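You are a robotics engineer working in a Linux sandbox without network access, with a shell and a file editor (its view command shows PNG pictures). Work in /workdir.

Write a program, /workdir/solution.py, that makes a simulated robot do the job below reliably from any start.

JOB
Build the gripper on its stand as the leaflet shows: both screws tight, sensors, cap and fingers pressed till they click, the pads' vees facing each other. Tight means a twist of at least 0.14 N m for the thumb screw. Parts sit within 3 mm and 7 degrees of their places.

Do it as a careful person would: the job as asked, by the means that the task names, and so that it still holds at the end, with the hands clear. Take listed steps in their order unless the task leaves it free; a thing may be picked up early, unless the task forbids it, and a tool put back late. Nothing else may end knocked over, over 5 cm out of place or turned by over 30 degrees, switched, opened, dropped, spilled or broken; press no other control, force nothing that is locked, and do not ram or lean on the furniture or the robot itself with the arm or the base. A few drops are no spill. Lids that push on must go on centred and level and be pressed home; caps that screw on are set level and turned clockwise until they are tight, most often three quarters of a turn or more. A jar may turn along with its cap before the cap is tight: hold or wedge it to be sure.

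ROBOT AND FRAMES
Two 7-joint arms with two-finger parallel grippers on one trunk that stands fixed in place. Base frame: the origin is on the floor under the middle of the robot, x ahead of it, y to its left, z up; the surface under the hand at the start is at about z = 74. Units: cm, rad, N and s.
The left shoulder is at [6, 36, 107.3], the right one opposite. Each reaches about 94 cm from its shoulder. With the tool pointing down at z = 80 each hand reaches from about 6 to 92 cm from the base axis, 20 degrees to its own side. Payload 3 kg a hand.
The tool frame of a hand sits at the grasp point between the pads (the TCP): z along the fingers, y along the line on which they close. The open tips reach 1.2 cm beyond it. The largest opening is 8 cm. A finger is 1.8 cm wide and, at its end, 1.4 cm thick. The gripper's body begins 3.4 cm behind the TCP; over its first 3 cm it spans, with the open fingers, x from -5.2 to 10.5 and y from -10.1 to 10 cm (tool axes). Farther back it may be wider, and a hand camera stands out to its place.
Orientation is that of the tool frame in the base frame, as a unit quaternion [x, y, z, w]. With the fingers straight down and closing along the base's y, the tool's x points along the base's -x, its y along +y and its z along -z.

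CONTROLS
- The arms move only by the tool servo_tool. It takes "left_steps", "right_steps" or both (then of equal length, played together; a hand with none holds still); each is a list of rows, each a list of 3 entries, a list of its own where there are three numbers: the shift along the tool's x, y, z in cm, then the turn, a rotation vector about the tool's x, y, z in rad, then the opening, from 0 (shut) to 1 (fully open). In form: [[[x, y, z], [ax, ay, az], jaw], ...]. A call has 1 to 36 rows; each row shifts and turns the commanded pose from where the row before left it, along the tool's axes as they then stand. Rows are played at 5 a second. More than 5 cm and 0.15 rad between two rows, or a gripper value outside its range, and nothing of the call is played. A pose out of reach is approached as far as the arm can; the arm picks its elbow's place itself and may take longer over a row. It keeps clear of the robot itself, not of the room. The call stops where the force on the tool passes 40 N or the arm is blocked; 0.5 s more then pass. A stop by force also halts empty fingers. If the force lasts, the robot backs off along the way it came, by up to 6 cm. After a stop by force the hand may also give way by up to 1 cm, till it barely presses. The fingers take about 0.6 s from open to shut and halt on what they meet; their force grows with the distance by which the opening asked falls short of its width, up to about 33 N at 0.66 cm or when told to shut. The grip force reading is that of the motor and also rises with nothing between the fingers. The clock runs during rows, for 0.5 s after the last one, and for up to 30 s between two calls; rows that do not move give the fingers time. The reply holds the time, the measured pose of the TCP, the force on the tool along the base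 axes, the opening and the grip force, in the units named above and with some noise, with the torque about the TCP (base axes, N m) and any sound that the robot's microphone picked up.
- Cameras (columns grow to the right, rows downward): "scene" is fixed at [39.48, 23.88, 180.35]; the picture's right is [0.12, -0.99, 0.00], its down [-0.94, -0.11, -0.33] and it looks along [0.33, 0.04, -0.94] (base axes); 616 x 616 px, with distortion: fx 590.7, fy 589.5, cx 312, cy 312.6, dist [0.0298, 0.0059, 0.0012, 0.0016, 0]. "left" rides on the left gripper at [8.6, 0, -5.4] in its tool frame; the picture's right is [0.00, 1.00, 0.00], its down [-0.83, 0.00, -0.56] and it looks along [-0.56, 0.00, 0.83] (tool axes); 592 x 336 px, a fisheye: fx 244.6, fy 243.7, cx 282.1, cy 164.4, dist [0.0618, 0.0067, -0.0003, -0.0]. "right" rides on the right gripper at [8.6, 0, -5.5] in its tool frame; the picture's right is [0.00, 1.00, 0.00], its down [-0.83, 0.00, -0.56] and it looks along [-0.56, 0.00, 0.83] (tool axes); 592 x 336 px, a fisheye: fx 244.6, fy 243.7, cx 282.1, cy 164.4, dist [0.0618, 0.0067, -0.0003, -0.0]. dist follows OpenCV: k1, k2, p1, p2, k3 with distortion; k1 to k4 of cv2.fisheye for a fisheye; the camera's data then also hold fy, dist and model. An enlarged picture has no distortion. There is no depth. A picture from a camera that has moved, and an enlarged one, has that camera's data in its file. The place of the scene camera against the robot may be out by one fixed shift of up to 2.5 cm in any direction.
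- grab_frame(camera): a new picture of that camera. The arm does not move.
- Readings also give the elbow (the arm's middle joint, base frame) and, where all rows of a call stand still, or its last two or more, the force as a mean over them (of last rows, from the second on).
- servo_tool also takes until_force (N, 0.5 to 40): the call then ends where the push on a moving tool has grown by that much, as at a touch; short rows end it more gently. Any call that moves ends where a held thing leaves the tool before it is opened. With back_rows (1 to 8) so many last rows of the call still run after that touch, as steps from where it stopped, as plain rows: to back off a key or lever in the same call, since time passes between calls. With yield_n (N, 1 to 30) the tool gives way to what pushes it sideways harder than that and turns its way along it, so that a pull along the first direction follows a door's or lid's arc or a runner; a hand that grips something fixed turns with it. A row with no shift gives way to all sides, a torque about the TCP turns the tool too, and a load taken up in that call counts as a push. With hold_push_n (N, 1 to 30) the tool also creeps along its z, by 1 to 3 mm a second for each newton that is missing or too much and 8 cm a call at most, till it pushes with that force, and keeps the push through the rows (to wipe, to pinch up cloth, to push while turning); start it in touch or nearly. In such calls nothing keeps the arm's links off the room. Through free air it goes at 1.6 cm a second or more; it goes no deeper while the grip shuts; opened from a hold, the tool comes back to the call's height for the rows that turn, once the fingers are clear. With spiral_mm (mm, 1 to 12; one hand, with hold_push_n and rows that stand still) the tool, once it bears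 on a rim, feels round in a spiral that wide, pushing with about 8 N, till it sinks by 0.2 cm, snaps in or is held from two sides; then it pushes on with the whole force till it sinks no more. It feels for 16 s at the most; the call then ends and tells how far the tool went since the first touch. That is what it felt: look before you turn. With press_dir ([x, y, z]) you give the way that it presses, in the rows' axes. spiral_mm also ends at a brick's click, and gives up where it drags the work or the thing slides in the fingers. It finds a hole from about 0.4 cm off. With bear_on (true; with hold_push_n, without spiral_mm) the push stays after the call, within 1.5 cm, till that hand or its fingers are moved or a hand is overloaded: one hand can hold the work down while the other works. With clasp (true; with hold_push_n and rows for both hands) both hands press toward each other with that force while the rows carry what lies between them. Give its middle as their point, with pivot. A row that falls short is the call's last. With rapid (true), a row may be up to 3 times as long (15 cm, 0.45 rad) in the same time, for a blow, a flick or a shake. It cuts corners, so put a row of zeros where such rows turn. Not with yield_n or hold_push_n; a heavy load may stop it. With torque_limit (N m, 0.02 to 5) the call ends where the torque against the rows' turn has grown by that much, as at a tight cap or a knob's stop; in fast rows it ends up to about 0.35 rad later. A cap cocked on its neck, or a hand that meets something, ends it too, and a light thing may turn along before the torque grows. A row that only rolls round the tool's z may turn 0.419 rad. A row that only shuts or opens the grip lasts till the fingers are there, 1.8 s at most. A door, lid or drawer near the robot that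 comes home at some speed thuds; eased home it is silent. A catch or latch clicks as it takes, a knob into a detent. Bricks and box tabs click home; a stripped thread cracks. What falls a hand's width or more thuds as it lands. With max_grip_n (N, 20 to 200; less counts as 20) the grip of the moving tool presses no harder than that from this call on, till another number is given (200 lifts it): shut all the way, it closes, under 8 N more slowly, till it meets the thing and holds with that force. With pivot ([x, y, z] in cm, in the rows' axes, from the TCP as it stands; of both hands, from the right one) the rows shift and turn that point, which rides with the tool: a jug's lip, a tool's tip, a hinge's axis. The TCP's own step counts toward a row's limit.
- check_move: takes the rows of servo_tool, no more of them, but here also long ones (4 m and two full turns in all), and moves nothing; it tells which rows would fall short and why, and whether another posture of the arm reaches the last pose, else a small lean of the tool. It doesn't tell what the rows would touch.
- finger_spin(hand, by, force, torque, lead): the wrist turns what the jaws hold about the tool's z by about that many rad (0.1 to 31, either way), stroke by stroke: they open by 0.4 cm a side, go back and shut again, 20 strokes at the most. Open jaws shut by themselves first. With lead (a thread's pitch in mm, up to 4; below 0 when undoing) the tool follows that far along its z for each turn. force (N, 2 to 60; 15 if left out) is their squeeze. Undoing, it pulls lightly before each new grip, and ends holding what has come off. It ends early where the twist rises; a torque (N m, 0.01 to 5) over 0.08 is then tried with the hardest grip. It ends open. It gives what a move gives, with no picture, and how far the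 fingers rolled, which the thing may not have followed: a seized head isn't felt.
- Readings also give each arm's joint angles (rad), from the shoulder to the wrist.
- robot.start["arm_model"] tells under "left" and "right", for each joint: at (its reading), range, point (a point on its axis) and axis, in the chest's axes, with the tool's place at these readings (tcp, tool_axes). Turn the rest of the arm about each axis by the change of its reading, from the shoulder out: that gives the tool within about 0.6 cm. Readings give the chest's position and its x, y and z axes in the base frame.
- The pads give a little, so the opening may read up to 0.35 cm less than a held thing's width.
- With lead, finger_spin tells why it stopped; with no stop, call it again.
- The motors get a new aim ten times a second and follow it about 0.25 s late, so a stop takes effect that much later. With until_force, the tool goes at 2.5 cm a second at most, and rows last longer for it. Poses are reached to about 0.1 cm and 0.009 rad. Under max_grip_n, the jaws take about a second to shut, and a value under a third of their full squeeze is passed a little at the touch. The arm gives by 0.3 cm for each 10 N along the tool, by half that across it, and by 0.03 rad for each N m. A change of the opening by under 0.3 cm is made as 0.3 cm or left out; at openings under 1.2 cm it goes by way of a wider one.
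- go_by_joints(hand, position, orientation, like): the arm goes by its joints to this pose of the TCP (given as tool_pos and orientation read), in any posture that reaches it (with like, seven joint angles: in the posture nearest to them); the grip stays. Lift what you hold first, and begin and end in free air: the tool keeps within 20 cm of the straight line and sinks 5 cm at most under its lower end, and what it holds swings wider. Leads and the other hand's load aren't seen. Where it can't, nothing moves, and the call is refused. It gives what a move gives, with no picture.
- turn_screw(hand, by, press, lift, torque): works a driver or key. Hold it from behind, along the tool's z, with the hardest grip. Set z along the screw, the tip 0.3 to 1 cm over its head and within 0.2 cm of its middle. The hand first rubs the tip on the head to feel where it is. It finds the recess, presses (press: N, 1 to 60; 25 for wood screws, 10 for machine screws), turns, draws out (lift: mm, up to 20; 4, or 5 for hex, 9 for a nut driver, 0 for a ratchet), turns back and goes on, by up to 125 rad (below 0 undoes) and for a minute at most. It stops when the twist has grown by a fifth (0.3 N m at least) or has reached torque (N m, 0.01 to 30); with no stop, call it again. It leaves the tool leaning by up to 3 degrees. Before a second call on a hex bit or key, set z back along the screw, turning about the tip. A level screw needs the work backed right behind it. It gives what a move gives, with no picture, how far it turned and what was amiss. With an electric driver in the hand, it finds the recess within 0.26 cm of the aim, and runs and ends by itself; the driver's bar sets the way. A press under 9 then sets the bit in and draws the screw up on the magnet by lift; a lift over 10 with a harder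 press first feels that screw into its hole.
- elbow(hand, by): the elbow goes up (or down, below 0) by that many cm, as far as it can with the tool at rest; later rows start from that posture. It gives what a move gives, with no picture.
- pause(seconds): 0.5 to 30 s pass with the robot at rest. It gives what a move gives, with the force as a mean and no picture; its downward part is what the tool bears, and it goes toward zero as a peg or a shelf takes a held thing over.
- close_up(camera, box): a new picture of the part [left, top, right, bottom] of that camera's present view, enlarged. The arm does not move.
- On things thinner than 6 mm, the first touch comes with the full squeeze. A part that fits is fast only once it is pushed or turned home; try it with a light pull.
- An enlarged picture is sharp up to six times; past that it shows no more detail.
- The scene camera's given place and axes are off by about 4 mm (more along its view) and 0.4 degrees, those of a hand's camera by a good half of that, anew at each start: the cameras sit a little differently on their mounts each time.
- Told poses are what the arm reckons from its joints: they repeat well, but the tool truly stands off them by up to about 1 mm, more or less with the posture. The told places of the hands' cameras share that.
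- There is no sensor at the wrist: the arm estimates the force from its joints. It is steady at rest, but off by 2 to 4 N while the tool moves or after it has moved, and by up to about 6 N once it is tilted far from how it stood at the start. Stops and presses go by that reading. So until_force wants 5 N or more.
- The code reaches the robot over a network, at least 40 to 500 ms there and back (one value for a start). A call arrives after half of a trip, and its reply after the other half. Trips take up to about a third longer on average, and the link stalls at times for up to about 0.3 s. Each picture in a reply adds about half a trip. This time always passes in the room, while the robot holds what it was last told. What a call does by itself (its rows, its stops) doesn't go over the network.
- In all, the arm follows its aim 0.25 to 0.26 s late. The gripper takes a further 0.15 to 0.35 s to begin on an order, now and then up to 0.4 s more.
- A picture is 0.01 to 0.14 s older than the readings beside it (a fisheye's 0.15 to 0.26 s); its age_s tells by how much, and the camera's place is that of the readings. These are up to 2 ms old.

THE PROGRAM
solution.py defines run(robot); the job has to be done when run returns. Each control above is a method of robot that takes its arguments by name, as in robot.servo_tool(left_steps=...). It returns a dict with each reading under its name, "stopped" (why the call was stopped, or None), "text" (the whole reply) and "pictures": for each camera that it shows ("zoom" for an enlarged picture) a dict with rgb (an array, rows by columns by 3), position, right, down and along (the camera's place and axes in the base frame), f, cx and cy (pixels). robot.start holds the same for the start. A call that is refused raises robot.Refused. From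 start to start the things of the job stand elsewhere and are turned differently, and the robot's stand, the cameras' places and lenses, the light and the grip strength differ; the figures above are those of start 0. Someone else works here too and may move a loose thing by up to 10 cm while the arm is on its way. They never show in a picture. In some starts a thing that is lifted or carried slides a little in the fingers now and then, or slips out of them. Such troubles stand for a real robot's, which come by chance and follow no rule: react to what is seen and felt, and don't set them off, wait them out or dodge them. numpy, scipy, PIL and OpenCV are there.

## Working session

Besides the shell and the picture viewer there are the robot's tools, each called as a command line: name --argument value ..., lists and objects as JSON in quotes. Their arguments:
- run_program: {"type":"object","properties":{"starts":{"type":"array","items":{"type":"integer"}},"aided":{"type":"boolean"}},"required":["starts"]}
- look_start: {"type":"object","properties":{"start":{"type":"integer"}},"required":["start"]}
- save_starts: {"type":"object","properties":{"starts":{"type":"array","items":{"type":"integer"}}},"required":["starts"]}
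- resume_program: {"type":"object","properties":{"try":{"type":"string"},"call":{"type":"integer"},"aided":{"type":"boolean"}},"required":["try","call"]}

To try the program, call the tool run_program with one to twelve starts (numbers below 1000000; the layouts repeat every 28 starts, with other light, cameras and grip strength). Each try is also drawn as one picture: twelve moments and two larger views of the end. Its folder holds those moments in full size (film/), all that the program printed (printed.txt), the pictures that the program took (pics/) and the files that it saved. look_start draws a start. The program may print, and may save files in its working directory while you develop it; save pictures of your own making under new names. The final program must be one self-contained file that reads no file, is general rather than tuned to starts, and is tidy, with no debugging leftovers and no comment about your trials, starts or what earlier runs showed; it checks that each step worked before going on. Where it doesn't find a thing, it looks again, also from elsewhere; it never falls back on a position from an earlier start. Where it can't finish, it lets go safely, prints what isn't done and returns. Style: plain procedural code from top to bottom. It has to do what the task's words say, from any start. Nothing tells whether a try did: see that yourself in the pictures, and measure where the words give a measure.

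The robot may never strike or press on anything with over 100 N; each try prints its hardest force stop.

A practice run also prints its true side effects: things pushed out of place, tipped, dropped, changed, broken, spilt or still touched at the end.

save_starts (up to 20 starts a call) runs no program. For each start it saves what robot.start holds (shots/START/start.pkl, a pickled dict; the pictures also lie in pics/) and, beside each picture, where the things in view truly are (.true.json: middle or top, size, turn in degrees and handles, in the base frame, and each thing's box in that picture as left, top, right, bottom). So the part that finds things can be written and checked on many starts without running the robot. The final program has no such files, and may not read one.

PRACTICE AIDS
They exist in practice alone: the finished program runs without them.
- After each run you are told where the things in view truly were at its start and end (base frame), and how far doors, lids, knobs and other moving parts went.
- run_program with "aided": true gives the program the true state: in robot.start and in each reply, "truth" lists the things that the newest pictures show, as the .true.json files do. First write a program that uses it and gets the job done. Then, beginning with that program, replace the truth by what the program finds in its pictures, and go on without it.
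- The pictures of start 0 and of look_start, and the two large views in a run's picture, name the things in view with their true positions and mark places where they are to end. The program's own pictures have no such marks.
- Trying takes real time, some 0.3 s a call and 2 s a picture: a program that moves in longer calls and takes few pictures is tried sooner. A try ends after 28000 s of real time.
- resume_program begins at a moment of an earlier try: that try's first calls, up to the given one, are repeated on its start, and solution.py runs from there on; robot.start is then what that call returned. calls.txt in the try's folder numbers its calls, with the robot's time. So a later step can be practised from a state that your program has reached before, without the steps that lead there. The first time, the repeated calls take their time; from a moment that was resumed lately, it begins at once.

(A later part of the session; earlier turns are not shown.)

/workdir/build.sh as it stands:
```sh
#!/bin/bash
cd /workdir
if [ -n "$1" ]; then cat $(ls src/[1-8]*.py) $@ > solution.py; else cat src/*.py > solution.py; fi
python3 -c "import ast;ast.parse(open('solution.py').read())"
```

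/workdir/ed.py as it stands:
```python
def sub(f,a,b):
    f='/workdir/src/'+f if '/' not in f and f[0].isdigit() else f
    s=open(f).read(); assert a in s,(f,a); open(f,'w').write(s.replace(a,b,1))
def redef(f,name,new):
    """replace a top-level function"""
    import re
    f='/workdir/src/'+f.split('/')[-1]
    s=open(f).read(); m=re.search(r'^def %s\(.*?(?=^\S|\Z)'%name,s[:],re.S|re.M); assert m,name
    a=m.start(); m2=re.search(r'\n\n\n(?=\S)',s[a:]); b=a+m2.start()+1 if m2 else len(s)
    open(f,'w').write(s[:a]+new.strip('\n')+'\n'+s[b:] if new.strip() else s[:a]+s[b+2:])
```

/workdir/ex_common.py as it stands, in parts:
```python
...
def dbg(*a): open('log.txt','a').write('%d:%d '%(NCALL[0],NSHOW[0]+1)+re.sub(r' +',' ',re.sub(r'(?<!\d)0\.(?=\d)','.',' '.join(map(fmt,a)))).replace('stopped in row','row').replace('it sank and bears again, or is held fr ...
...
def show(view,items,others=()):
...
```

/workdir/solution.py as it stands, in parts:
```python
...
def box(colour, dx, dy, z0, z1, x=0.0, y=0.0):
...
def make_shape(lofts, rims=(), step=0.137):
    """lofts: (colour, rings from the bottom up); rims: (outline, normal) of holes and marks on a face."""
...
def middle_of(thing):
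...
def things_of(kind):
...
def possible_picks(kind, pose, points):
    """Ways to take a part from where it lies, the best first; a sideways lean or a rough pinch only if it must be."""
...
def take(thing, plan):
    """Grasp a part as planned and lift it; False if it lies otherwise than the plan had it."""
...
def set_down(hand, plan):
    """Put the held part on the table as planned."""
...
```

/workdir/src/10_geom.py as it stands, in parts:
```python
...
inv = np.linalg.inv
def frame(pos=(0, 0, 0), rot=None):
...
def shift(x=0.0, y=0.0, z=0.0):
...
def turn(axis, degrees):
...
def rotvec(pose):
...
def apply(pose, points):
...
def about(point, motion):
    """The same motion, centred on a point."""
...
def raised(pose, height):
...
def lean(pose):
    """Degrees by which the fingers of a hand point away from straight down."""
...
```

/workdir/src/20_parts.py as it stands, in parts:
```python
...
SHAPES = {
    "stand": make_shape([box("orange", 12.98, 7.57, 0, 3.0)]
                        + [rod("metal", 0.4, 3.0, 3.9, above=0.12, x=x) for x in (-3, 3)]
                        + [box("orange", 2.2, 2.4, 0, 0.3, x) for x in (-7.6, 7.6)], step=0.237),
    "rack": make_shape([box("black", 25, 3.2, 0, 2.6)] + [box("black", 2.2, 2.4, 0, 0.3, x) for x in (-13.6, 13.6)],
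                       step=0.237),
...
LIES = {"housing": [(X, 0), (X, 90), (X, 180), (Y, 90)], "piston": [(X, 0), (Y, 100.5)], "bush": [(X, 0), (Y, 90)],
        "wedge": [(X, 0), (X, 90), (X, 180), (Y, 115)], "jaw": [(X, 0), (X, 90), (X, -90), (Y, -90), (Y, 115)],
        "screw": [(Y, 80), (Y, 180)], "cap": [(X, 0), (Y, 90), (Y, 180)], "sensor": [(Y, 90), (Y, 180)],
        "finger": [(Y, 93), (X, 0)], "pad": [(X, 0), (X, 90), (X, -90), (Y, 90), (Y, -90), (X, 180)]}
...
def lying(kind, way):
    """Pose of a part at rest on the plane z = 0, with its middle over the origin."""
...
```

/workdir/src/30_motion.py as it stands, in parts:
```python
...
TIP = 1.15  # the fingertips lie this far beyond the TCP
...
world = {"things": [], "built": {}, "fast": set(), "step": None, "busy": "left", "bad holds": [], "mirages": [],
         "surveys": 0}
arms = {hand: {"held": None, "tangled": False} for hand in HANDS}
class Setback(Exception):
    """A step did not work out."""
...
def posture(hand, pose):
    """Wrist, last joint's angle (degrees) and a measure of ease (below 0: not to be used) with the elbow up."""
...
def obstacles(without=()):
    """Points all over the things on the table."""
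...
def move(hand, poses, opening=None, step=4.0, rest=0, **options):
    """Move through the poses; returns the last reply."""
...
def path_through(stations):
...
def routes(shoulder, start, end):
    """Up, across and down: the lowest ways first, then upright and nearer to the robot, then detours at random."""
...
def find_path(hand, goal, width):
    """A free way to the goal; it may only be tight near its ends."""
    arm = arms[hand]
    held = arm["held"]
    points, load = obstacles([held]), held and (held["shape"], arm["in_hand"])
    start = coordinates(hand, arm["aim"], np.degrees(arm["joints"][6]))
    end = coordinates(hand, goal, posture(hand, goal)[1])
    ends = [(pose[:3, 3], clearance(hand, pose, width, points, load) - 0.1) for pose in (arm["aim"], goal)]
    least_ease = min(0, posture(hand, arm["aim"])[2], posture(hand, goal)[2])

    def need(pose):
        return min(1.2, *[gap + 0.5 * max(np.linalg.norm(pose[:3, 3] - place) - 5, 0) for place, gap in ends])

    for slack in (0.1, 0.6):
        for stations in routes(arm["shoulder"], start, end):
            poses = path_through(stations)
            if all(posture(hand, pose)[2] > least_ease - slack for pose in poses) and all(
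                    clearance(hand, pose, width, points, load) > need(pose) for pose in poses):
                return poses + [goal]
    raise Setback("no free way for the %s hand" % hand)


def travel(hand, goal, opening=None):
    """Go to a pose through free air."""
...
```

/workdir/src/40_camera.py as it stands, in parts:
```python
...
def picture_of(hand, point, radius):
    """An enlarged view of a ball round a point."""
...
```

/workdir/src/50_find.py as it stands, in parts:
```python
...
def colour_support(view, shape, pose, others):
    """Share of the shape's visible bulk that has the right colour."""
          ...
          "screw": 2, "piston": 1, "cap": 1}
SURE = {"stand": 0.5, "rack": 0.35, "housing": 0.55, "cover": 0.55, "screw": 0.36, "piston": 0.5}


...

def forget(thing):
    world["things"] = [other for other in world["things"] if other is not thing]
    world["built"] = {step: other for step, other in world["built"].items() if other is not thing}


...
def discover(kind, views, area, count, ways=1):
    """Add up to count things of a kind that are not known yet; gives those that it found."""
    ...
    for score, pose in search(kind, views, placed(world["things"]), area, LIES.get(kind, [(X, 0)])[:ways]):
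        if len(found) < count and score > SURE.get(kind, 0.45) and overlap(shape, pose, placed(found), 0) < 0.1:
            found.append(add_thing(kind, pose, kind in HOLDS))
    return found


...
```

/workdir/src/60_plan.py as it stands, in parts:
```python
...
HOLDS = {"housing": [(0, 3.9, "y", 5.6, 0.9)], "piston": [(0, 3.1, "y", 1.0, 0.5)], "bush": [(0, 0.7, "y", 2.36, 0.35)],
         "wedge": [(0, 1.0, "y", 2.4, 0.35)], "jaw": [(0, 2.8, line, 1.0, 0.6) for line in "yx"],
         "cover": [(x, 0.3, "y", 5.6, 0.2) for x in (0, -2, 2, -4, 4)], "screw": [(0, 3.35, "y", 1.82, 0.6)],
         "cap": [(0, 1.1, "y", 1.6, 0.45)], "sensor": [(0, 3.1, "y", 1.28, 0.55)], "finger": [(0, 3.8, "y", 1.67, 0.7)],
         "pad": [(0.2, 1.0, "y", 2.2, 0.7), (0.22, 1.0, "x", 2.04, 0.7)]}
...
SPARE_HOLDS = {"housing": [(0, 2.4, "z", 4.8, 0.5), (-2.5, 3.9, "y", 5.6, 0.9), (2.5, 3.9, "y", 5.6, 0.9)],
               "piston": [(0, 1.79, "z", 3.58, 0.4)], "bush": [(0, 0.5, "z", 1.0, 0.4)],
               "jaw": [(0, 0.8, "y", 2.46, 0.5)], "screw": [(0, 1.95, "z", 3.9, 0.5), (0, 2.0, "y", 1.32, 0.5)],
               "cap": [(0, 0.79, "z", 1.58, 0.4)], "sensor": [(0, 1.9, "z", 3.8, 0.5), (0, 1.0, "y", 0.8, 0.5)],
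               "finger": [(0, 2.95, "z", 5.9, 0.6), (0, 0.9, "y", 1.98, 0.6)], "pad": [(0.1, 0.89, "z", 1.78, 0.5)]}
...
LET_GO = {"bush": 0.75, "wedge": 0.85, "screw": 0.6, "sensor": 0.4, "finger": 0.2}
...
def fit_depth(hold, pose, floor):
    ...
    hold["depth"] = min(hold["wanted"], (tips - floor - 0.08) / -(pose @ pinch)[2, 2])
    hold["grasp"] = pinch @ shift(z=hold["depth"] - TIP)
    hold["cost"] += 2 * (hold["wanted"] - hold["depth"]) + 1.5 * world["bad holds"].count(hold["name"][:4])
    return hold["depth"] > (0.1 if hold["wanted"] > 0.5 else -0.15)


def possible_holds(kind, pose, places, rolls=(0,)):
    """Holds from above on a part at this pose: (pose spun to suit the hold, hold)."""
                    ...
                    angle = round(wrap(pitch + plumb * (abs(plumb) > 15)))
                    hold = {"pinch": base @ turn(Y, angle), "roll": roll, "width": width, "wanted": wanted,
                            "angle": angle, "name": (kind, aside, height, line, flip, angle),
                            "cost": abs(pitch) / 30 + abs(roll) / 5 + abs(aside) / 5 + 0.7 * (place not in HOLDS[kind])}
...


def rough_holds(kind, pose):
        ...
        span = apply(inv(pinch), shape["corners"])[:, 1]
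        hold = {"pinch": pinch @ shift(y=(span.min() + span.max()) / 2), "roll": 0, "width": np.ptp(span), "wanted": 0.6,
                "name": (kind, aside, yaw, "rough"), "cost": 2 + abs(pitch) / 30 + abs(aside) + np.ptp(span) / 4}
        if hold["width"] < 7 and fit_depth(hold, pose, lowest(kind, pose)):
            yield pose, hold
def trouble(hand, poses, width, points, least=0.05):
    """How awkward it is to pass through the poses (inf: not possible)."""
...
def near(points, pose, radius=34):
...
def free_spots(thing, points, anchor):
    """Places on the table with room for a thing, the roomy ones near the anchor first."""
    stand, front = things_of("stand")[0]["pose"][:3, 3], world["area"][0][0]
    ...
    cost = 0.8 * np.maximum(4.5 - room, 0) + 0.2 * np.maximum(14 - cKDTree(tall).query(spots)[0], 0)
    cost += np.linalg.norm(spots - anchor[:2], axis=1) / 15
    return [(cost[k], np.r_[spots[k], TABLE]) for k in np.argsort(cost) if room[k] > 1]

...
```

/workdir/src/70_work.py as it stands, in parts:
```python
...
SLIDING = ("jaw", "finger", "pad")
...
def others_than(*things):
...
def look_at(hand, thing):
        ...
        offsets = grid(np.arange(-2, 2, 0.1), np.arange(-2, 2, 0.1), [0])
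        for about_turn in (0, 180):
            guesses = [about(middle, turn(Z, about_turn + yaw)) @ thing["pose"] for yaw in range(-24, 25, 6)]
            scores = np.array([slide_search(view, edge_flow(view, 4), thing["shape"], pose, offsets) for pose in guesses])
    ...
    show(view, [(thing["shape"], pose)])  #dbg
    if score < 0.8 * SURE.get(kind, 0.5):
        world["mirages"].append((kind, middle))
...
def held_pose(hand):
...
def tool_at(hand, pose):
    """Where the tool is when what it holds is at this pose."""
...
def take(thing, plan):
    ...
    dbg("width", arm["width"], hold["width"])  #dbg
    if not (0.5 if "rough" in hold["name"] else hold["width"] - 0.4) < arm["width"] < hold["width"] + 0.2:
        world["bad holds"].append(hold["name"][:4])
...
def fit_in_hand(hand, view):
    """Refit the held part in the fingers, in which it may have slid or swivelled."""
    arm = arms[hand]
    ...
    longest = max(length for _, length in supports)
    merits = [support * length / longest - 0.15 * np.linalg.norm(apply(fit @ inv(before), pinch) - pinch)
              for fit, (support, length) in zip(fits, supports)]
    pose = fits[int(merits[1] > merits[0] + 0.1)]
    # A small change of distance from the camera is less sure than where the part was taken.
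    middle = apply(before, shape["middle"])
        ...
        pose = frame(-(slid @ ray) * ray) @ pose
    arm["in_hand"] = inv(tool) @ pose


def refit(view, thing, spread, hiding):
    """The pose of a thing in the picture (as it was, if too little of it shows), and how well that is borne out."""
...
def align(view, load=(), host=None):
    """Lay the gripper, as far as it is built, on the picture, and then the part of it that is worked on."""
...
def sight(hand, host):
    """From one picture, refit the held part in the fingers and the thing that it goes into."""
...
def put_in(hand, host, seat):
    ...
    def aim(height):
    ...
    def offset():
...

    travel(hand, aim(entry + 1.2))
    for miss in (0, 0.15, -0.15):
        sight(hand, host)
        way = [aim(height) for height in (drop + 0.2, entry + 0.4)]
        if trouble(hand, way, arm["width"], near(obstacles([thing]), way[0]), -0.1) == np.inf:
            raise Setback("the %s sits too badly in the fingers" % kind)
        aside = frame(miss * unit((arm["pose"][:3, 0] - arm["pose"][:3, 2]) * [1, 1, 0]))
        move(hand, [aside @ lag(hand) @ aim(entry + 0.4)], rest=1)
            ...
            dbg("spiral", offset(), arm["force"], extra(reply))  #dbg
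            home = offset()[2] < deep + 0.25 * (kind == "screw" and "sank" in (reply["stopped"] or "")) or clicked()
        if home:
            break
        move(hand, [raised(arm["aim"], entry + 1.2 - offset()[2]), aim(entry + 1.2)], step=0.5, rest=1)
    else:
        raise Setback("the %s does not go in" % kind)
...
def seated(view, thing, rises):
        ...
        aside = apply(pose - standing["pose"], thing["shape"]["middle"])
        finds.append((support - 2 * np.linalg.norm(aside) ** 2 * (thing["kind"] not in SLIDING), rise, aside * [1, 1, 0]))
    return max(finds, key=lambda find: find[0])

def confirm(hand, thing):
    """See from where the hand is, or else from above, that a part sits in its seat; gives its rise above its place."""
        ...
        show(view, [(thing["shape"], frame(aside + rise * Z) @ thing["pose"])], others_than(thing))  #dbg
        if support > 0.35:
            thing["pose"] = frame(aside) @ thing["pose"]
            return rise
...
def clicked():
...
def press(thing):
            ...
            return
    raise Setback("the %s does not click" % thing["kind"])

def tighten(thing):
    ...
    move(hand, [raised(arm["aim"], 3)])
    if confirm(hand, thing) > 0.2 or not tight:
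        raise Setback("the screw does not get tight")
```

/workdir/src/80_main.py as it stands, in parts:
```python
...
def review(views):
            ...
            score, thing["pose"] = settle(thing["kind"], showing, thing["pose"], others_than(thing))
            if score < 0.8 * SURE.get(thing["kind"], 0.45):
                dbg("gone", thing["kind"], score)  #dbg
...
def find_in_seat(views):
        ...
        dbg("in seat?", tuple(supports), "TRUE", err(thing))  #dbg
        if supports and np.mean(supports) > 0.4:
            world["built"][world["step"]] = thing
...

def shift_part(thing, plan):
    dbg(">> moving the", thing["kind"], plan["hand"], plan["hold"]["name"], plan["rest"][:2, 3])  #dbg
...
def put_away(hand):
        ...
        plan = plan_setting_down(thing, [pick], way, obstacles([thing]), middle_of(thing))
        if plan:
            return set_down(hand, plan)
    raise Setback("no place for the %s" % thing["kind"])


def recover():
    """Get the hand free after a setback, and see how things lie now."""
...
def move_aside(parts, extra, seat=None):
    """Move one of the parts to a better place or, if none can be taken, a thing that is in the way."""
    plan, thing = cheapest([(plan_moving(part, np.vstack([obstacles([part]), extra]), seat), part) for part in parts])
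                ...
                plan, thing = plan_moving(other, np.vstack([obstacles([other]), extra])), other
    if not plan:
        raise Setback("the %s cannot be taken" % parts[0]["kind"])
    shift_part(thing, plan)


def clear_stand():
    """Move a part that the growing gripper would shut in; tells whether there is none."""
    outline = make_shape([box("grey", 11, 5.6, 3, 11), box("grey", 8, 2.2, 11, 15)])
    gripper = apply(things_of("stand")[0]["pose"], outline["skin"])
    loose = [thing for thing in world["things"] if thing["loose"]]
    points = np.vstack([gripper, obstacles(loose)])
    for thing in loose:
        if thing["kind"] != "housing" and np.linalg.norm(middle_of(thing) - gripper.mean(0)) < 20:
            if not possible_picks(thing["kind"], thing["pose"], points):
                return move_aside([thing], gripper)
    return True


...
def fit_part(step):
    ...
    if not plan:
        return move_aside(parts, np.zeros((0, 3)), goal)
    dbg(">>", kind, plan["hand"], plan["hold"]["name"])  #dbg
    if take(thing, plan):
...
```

```bash
cd /workdir; cat > t.py <<'EOF'
import sys; sys.path.insert(0,'/workdir')
from ed import *
W='70_work.py'
sub(W,'''        finds.append((support - 2 * np.linalg.norm(aside) ** 2 * (thing["kind"] not in SLIDING), rise, aside * [1, 1, 0]))
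''','''        support *= np.sqrt(colour_support(view, thing["shape"], pose, view["hand"] + others_than(thing)))
        finds.append((support - 2 * np.linalg.norm(aside) ** 2 * (thing["kind"] not in SLIDING), rise, aside * [1, 1, 0]))
''')
sub(W,'        if support > 0.35:\n            thing["pose"] = frame(aside)','        if support > sure(thing["kind"]):\n            thing["pose"] = frame(aside)')
sub(W,'0.8 * SURE.get(kind, 0.5)','0.85 * sure(kind)')
sub('80_main.py','0.8 * SURE.get(thing["kind"], 0.45)','0.8 * sure(thing["kind"])')
sub('50_find.py','score > SURE.get(kind, 0.45)','score > sure(kind)')
sub('50_find.py','''SURE = {"stand": 0.5, "rack": 0.35, "housing": 0.55, "cover": 0.55, "screw": 0.36, "piston": 0.5}
''','''

def sure(kind):
    """The likeness above which a find is believed."""
    return {"stand": 0.5, "rack": 0.35, "housing": 0.55, "cover": 0.55, "screw": 0.36, "piston": 0.5}.get(kind, 0.45)
''')
sub('80_main.py','if supports and np.mean(supports) > 0.4:','if supports and np.mean(supports) > 0.9 * sure(kind):')
sub(W,'''    raise Setback("the %s does not click" % thing["kind"])''','''    forget(thing)
    raise Setback("the %s does not click" % thing["kind"])''')
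sub(W,'''    if confirm(hand, thing) > 0.2 or not tight:
''','''    if confirm(hand, thing) > 0.2 or not tight:
        forget(thing)
''')
# look_at without the leftover loop
sub(W,'''        for about_turn in (0, 180):
            guesses = [about(middle, turn(Z, about_turn + yaw)) @ thing["pose"] for yaw in range(-24, 25, 6)]''','''        for heading_change in (0, 180):
            guesses = [about(middle, turn(Z, heading_change + yaw)) @ thing["pose"] for yaw in range(-24, 25, 6)]''')
# in-hand fit
sub(W,'''    """Refit the held part in the fingers, in which it may have slid or swivelled."""''','''    """Refit the held part in the fingers, in which it may have slid or swivelled; tells whether it is much as it was."""''')
sub(W,'''    merits = [support * length / longest - 0.15 * np.linalg.norm(apply(fit @ inv(before), pinch) - pinch)
              for fit, (support, length) in zip(fits, supports)]
    pose = fits[int(merits[1] > merits[0] + 0.1)]
''','''    changes = [np.linalg.norm(apply(fit @ inv(before), pinch) - pinch) + np.linalg.norm(rotvec(fit @ inv(before)))
               for fit in fits]
    merits = [support * length / longest - 0.15 * change for change, (support, length) in zip(changes, supports)]
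    choice = int(merits[1] > merits[0] + 0.1)
    pose = fits[choice]
''')
sub(W,'''    arm["in_hand"] = inv(tool) @ pose

''','''    arm["in_hand"] = inv(tool) @ pose
    return changes[choice] < 0.45

''')
redef(W,'sight','''def sight(hand, host, seat, height):
    """Hold the part over its seat and refit both it and its host. A large change is checked from another height."""
    arm = arms[hand]
    thing = arm["held"]
    for more in (0, 1.2, 0.5):
        travel(hand, tool_at(hand, raised(host["pose"] @ seat, height + more)))
        radius = 7.5 if lean(arm["pose"]) > 45 else max(thing["shape"]["radius"] + 2, 5)
        view = picture_of(hand, held_pose(hand)[:3, 3] - Z, radius)
        steady = fit_in_hand(hand, view)
        thing["pose"] = held_pose(hand)
        align(view, [thing], host)
        show(view, [(thing["shape"], held_pose(hand)), (host["shape"], host["pose"])], others_than(host, thing))  #dbg
        way = [tool_at(hand, raised(host["pose"] @ seat, rise)) for rise in (LET_GO.get(thing["kind"], 0) + 0.2, height)]
        if trouble(hand, way, arm["width"], near(obstacles([thing]), way[0]), -0.1) == np.inf:
            raise Setback("the %s sits too badly in the fingers" % thing["kind"])
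        if steady:
            return
''')
sub(W,'''    travel(hand, aim(entry + 1.2))
    for miss in (0, 0.15, -0.15):
        sight(hand, host)
        way = [aim(height) for height in (drop + 0.2, entry + 0.4)]
        if trouble(hand, way, arm["width"], near(obstacles([thing]), way[0]), -0.1) == np.inf:
            raise Setback("the %s sits too badly in the fingers" % kind)
''','''    for miss in (0, 0.15, -0.15):
        sight(hand, host, seat, entry + 1.2)
''')
sub(W,'''            home = offset()[2] < deep + 0.25 * (kind == "screw" and "sank" in (reply["stopped"] or "")) or clicked()
        if home:
            break
        move(hand, [raised(arm["aim"], entry + 1.2 - offset()[2]), aim(entry + 1.2)], step=0.5, rest=1)
''','''            sunk = offset()[2] < deep + 0.25 * (kind == "screw" and "sank" in (reply["stopped"] or ""))
            home = sunk and np.linalg.norm(offset()[:2]) < 0.65 or clicked()
        if home:
            break
        move(hand, [raised(arm["aim"], entry + 1.2 - offset()[2])], step=0.5, rest=1)
''')
# girth
P='60_plan.py'
sub(P,'''    hold["grasp"] = pinch @ shift(z=hold["depth"] - TIP)
''','''    hold["grasp"] = pinch @ shift(z=hold["depth"] - TIP)
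    skin = apply(inv(hold["grasp"]), SHAPES[hold["name"][0]]["skin"])
    between = skin[(np.abs(skin[:, 0]) < 0.9) & (np.abs(skin[:, 2] - TIP + 0.9) < 0.9), 1]
    hold["width"] = max([hold["width"], *2 * np.abs(between)])
''')
sub(P,'''"roll": roll, "width": width, "wanted": wanted,''','''"roll": roll, "width": width, "least": width - 0.4,''')
sub(P,'''                            "angle": angle, "name": (kind, aside, height, line, flip, angle),''','''                            "wanted": wanted, "angle": angle, "name": (kind, aside, height, line, flip, angle),''')
sub(P,'''"roll": 0, "width": np.ptp(span), "wanted": 0.6,
                "name": (kind, aside, yaw, "rough"), "cost": 2 + abs(pitch) / 30 + abs(aside) + np.ptp(span) / 4}''','''"roll": 0, "width": np.ptp(span),
                "least": 0.5, "wanted": 0.6, "name": (kind, aside, yaw, "rough"),
                "cost": 2 + abs(pitch) / 30 + abs(aside) + np.ptp(span) / 4}''')
sub(W,'''    if not (0.5 if "rough" in hold["name"] else hold["width"] - 0.4) < arm["width"] < hold["width"] + 0.2:''','''    if not hold["least"] < arm["width"] < hold["width"] + 0.2:''')
# away from the edge
sub(P,'''    cost += np.linalg.norm(spots - anchor[:2], axis=1) / 15
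''','''    cost += np.linalg.norm(spots - anchor[:2], axis=1) / 15 + 0.25 * np.maximum(front + 15 - spots[:, 0], 0)
''')
sub(P,'''the roomy ones near the anchor first."""''','''the roomy ones near the anchor and far from the edge first."""''')
M='30_motion.py'
sub(M,'''    """A free way to the goal; it may only be tight near its ends."""''','''    """A free way to the goal; it may only be tight near its ends. A part is kept over the table if that can be."""''')
sub(M,'''    for slack in (0.1, 0.6):
        for stations in routes(arm["shoulder"], start, end):
            poses = path_through(stations)
            if all(posture(hand, pose)[2] > least_ease - slack for pose in poses) and all(
''','''    inside_edge = min(start[0], end[0], world["area"][0][0] + 12) - 1 if held else 0
    for slack, least_x in ((0.1, inside_edge), (0.1, 0), (0.6, 0)):
        for stations in routes(arm["shoulder"], start, end):
            poses = path_through(stations)
            if all(pose[0, 3] > least_x and posture(hand, pose)[2] > least_ease - slack for pose in poses) and all(
''')
EOF
python3 t.py; cat > t.py <<'EOF'
exec(open('off.py').read())
for kind in HOLDS:
    for way in LIES.get(kind,[(X,0)])[:2]:
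        pose=frame((70,0,74))@lying(kind,way); S={}
        for spun,h in possible_holds(kind,pose,HOLDS[kind]+SPARE_HOLDS.get(kind,[])):
            S.setdefault(h['name'][1:4]+(round(h['least']+.4,2),),set()).add(round(float(h['width']),1))
        print(kind,way[1],{k:sorted(v) for k,v in S.items() if max(v)>k[-1]+.06})
EOF
python3 t.py; cat pl.sh; sed -n 1,40p pl.py
```

```text
housing 0 {}
housing 90 {}
piston 0 {}
piston 100.5 {}
bush 0 {}
bush 90 {}
wedge 0 {}
wedge 90 {}
jaw 0 {(0, 2.8, 'y', 1.0): [1.0, 1.4], (0, 2.8, 'x', 1.0): [1.0, 1.4, 1.5]}
jaw 90 {(0, 2.8, 'x', 1.0): [1.4, 1.5]}
cover 0 {}
screw 80 {(0, 2.0, 'y', 1.32): [1.6, 1.8]}
screw 180 {(0, 2.0, 'y', 1.32): [1.3, 1.6]}
cap 0 {}
cap 90 {}
sensor 90 {(0, 1.0, 'y', 0.8): [0.8, 1.1, 1.3]}
sensor 180 {}
finger 93 {(0, 3.8, 'y', 1.67): [1.8, 1.9]}
finger 0 {(0, 3.8, 'y', 1.67): [1.7, 1.8]}
pad 0 {}
pad 90 {}
export OMP_NUM_THREADS=1 OPENBLAS_NUM_THREADS=1
python3 pl.py 31 41 29 38 39 > /tmp/a & python3 pl.py 44 52 45 50 55 > /tmp/b; wait; cat /tmp/a /tmp/b | sed 's/0\././g'
from off import *
def seats(S):
    H=S@shift(z=3)
    if H[1,0]>0: H=H@turn(Z,180)
    L=[('housing',H),('piston',H@shift(z=1)),('bush',H@shift(z=2.4)),('wedge',H@shift(z=3.4))]
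    J=[H@turn(Z,a)@shift(-2.85,0,3.4) for a in(0,180)]
    L+=[('jaw',j) for j in J]+[('cover',H@shift(z=4.8))]+[('screw',H@shift(s*4.2,s*2.05,4.1)) for s in(-1,1)]+[('cap',H@shift(z=4.9))]
    return L+[('sensor',H@shift(s*4.2,-s*2.05,3.28)) for s in(-1,1)]+[('finger',j@shift(z=2.05)) for j in J]+[('pad',j@shift(z=6.65)) for j in J]
def setup(n):
    world['things']=[]
    for k,P in pickle.load(open('runs/014_start%d/things.pkl'%n,'rb')): add_thing(k,P,k in HOLDS)
    S=things_of('stand')[0]['pose']; world['area']=((S[0,3]-19,-55),(94,66)); return S
if __name__=='__main__':
  for n in map(int,sys.argv[1:]):
    t0=time.time(); S=setup(n); line='%d %s'%(n,S[:2,3].round())
    ghost=np.vstack([apply(p,SHAPES[k]['skin']) for k,p in seats(S)])
    fixed=np.vstack([ghost,obstacles([t for t in world['things'] if t['loose']])])
    for t in world['things']:
        if t['loose'] and t['kind']!='housing' and not possible_picks(t['kind'],t['pose'],fixed):
            p=plan_moving(t,np.vstack([ghost,obstacles([t])])); line+=' PRE %s %s'%(t['kind'],'%.1f'%p['cost'] if p else 'NONE')
            if p: t['pose']=p['rest']
    for kind,seat in seats(S):
        C=[t for t in things_of(kind) if t['loose']]
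        if not C: continue
        for k in range(3):
            R=[(plan_mounting(kind,t['pose'],seat,obstacles([t]),{}),t) for t in C]
            p,t=min(R,key=lambda r:r[0]['cost'] if r[0] else 99)
            if p: line+=' %s:%s%d/%.1f'%(kind[:3],p['hand'][0],p['hold']['angle'],p['cost']) if k or p['cost']>7 else ''; break
            t1=time.time(); R=[(plan_moving(t,obstacles([t]),seat),t) for t in C[:1]]
            p,t=min(R,key=lambda r:r[0]['cost'] if r[0] else 99)
            line+=' %s:MOVE(%s %.0fs)'%(kind[:3].upper(),'%s%s %.1f'%(p['hand'][0],p['hold']['name'][1],p['cost']) if p else 'NONE',time.time()-t1)
            if not p: break
            t['pose']=p['rest']
        t['pose']=seat; t['loose']=False
    print(line,'%.0fs'%(time.time()-t0))
```

```bash
cd /workdir; cat > t.py <<'EOF'
import sys; sys.path.insert(0,'/workdir')
from ed import *
redef('80_main.py','clear_stand','''def clear_stand():
    """Move a part that the growing gripper would shut in; tells whether there is no such part left to move."""
    outline = make_shape([box("grey", 11, 5.6, 3, 11), box("grey", 8, 2.2, 11, 15)])
    gripper = apply(things_of("stand")[0]["pose"], outline["skin"])
    loose = [thing for thing in world["things"] if thing["loose"]]
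    points = np.vstack([gripper, obstacles(loose)])
    for thing in loose:
        if thing["kind"] != "housing" and np.linalg.norm(middle_of(thing) - gripper.mean(0)) < 20:
            if not possible_picks(thing["kind"], thing["pose"], points) and move_aside([thing], gripper):
                return False
    return True
''')
M='80_main.py'
sub(M,'''    """Move one of the parts to a better place or, if none can be taken, a thing that is in the way."""''','''    """Move one of the parts to a better place, or else a thing that is in the way; False if nothing can be taken."""''')
sub(M,'''    if not plan:
        raise Setback("the %s cannot be taken" % parts[0]["kind"])
    shift_part(thing, plan)
''','''    if plan:
        dbg(">> moving the", thing["kind"], plan["hand"], plan["hold"]["name"], plan["rest"][:2, 3])  #dbg
        if take(thing, plan):
            set_down(plan["hand"], plan)
    return bool(plan)
''')
redef(M,'shift_part','')
sub(M,'''        return move_aside(parts, np.zeros((0, 3)), goal)
''','''        if not move_aside(parts, np.zeros((0, 3)), goal):
            raise Setback("the %s cannot be taken" % kind)
        return
''')
EOF
python3 t.py; sed -n '/# ---.*the job/,/def put_away/p' src/80_main.py; ./build.sh ex_common.py; python3 -m pyflakes solution.py 2>&1 | head
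```

```text
# ------------------------------------------------------------------ the job


def put_away(hand):
python3.13: No module named pyflakes
```

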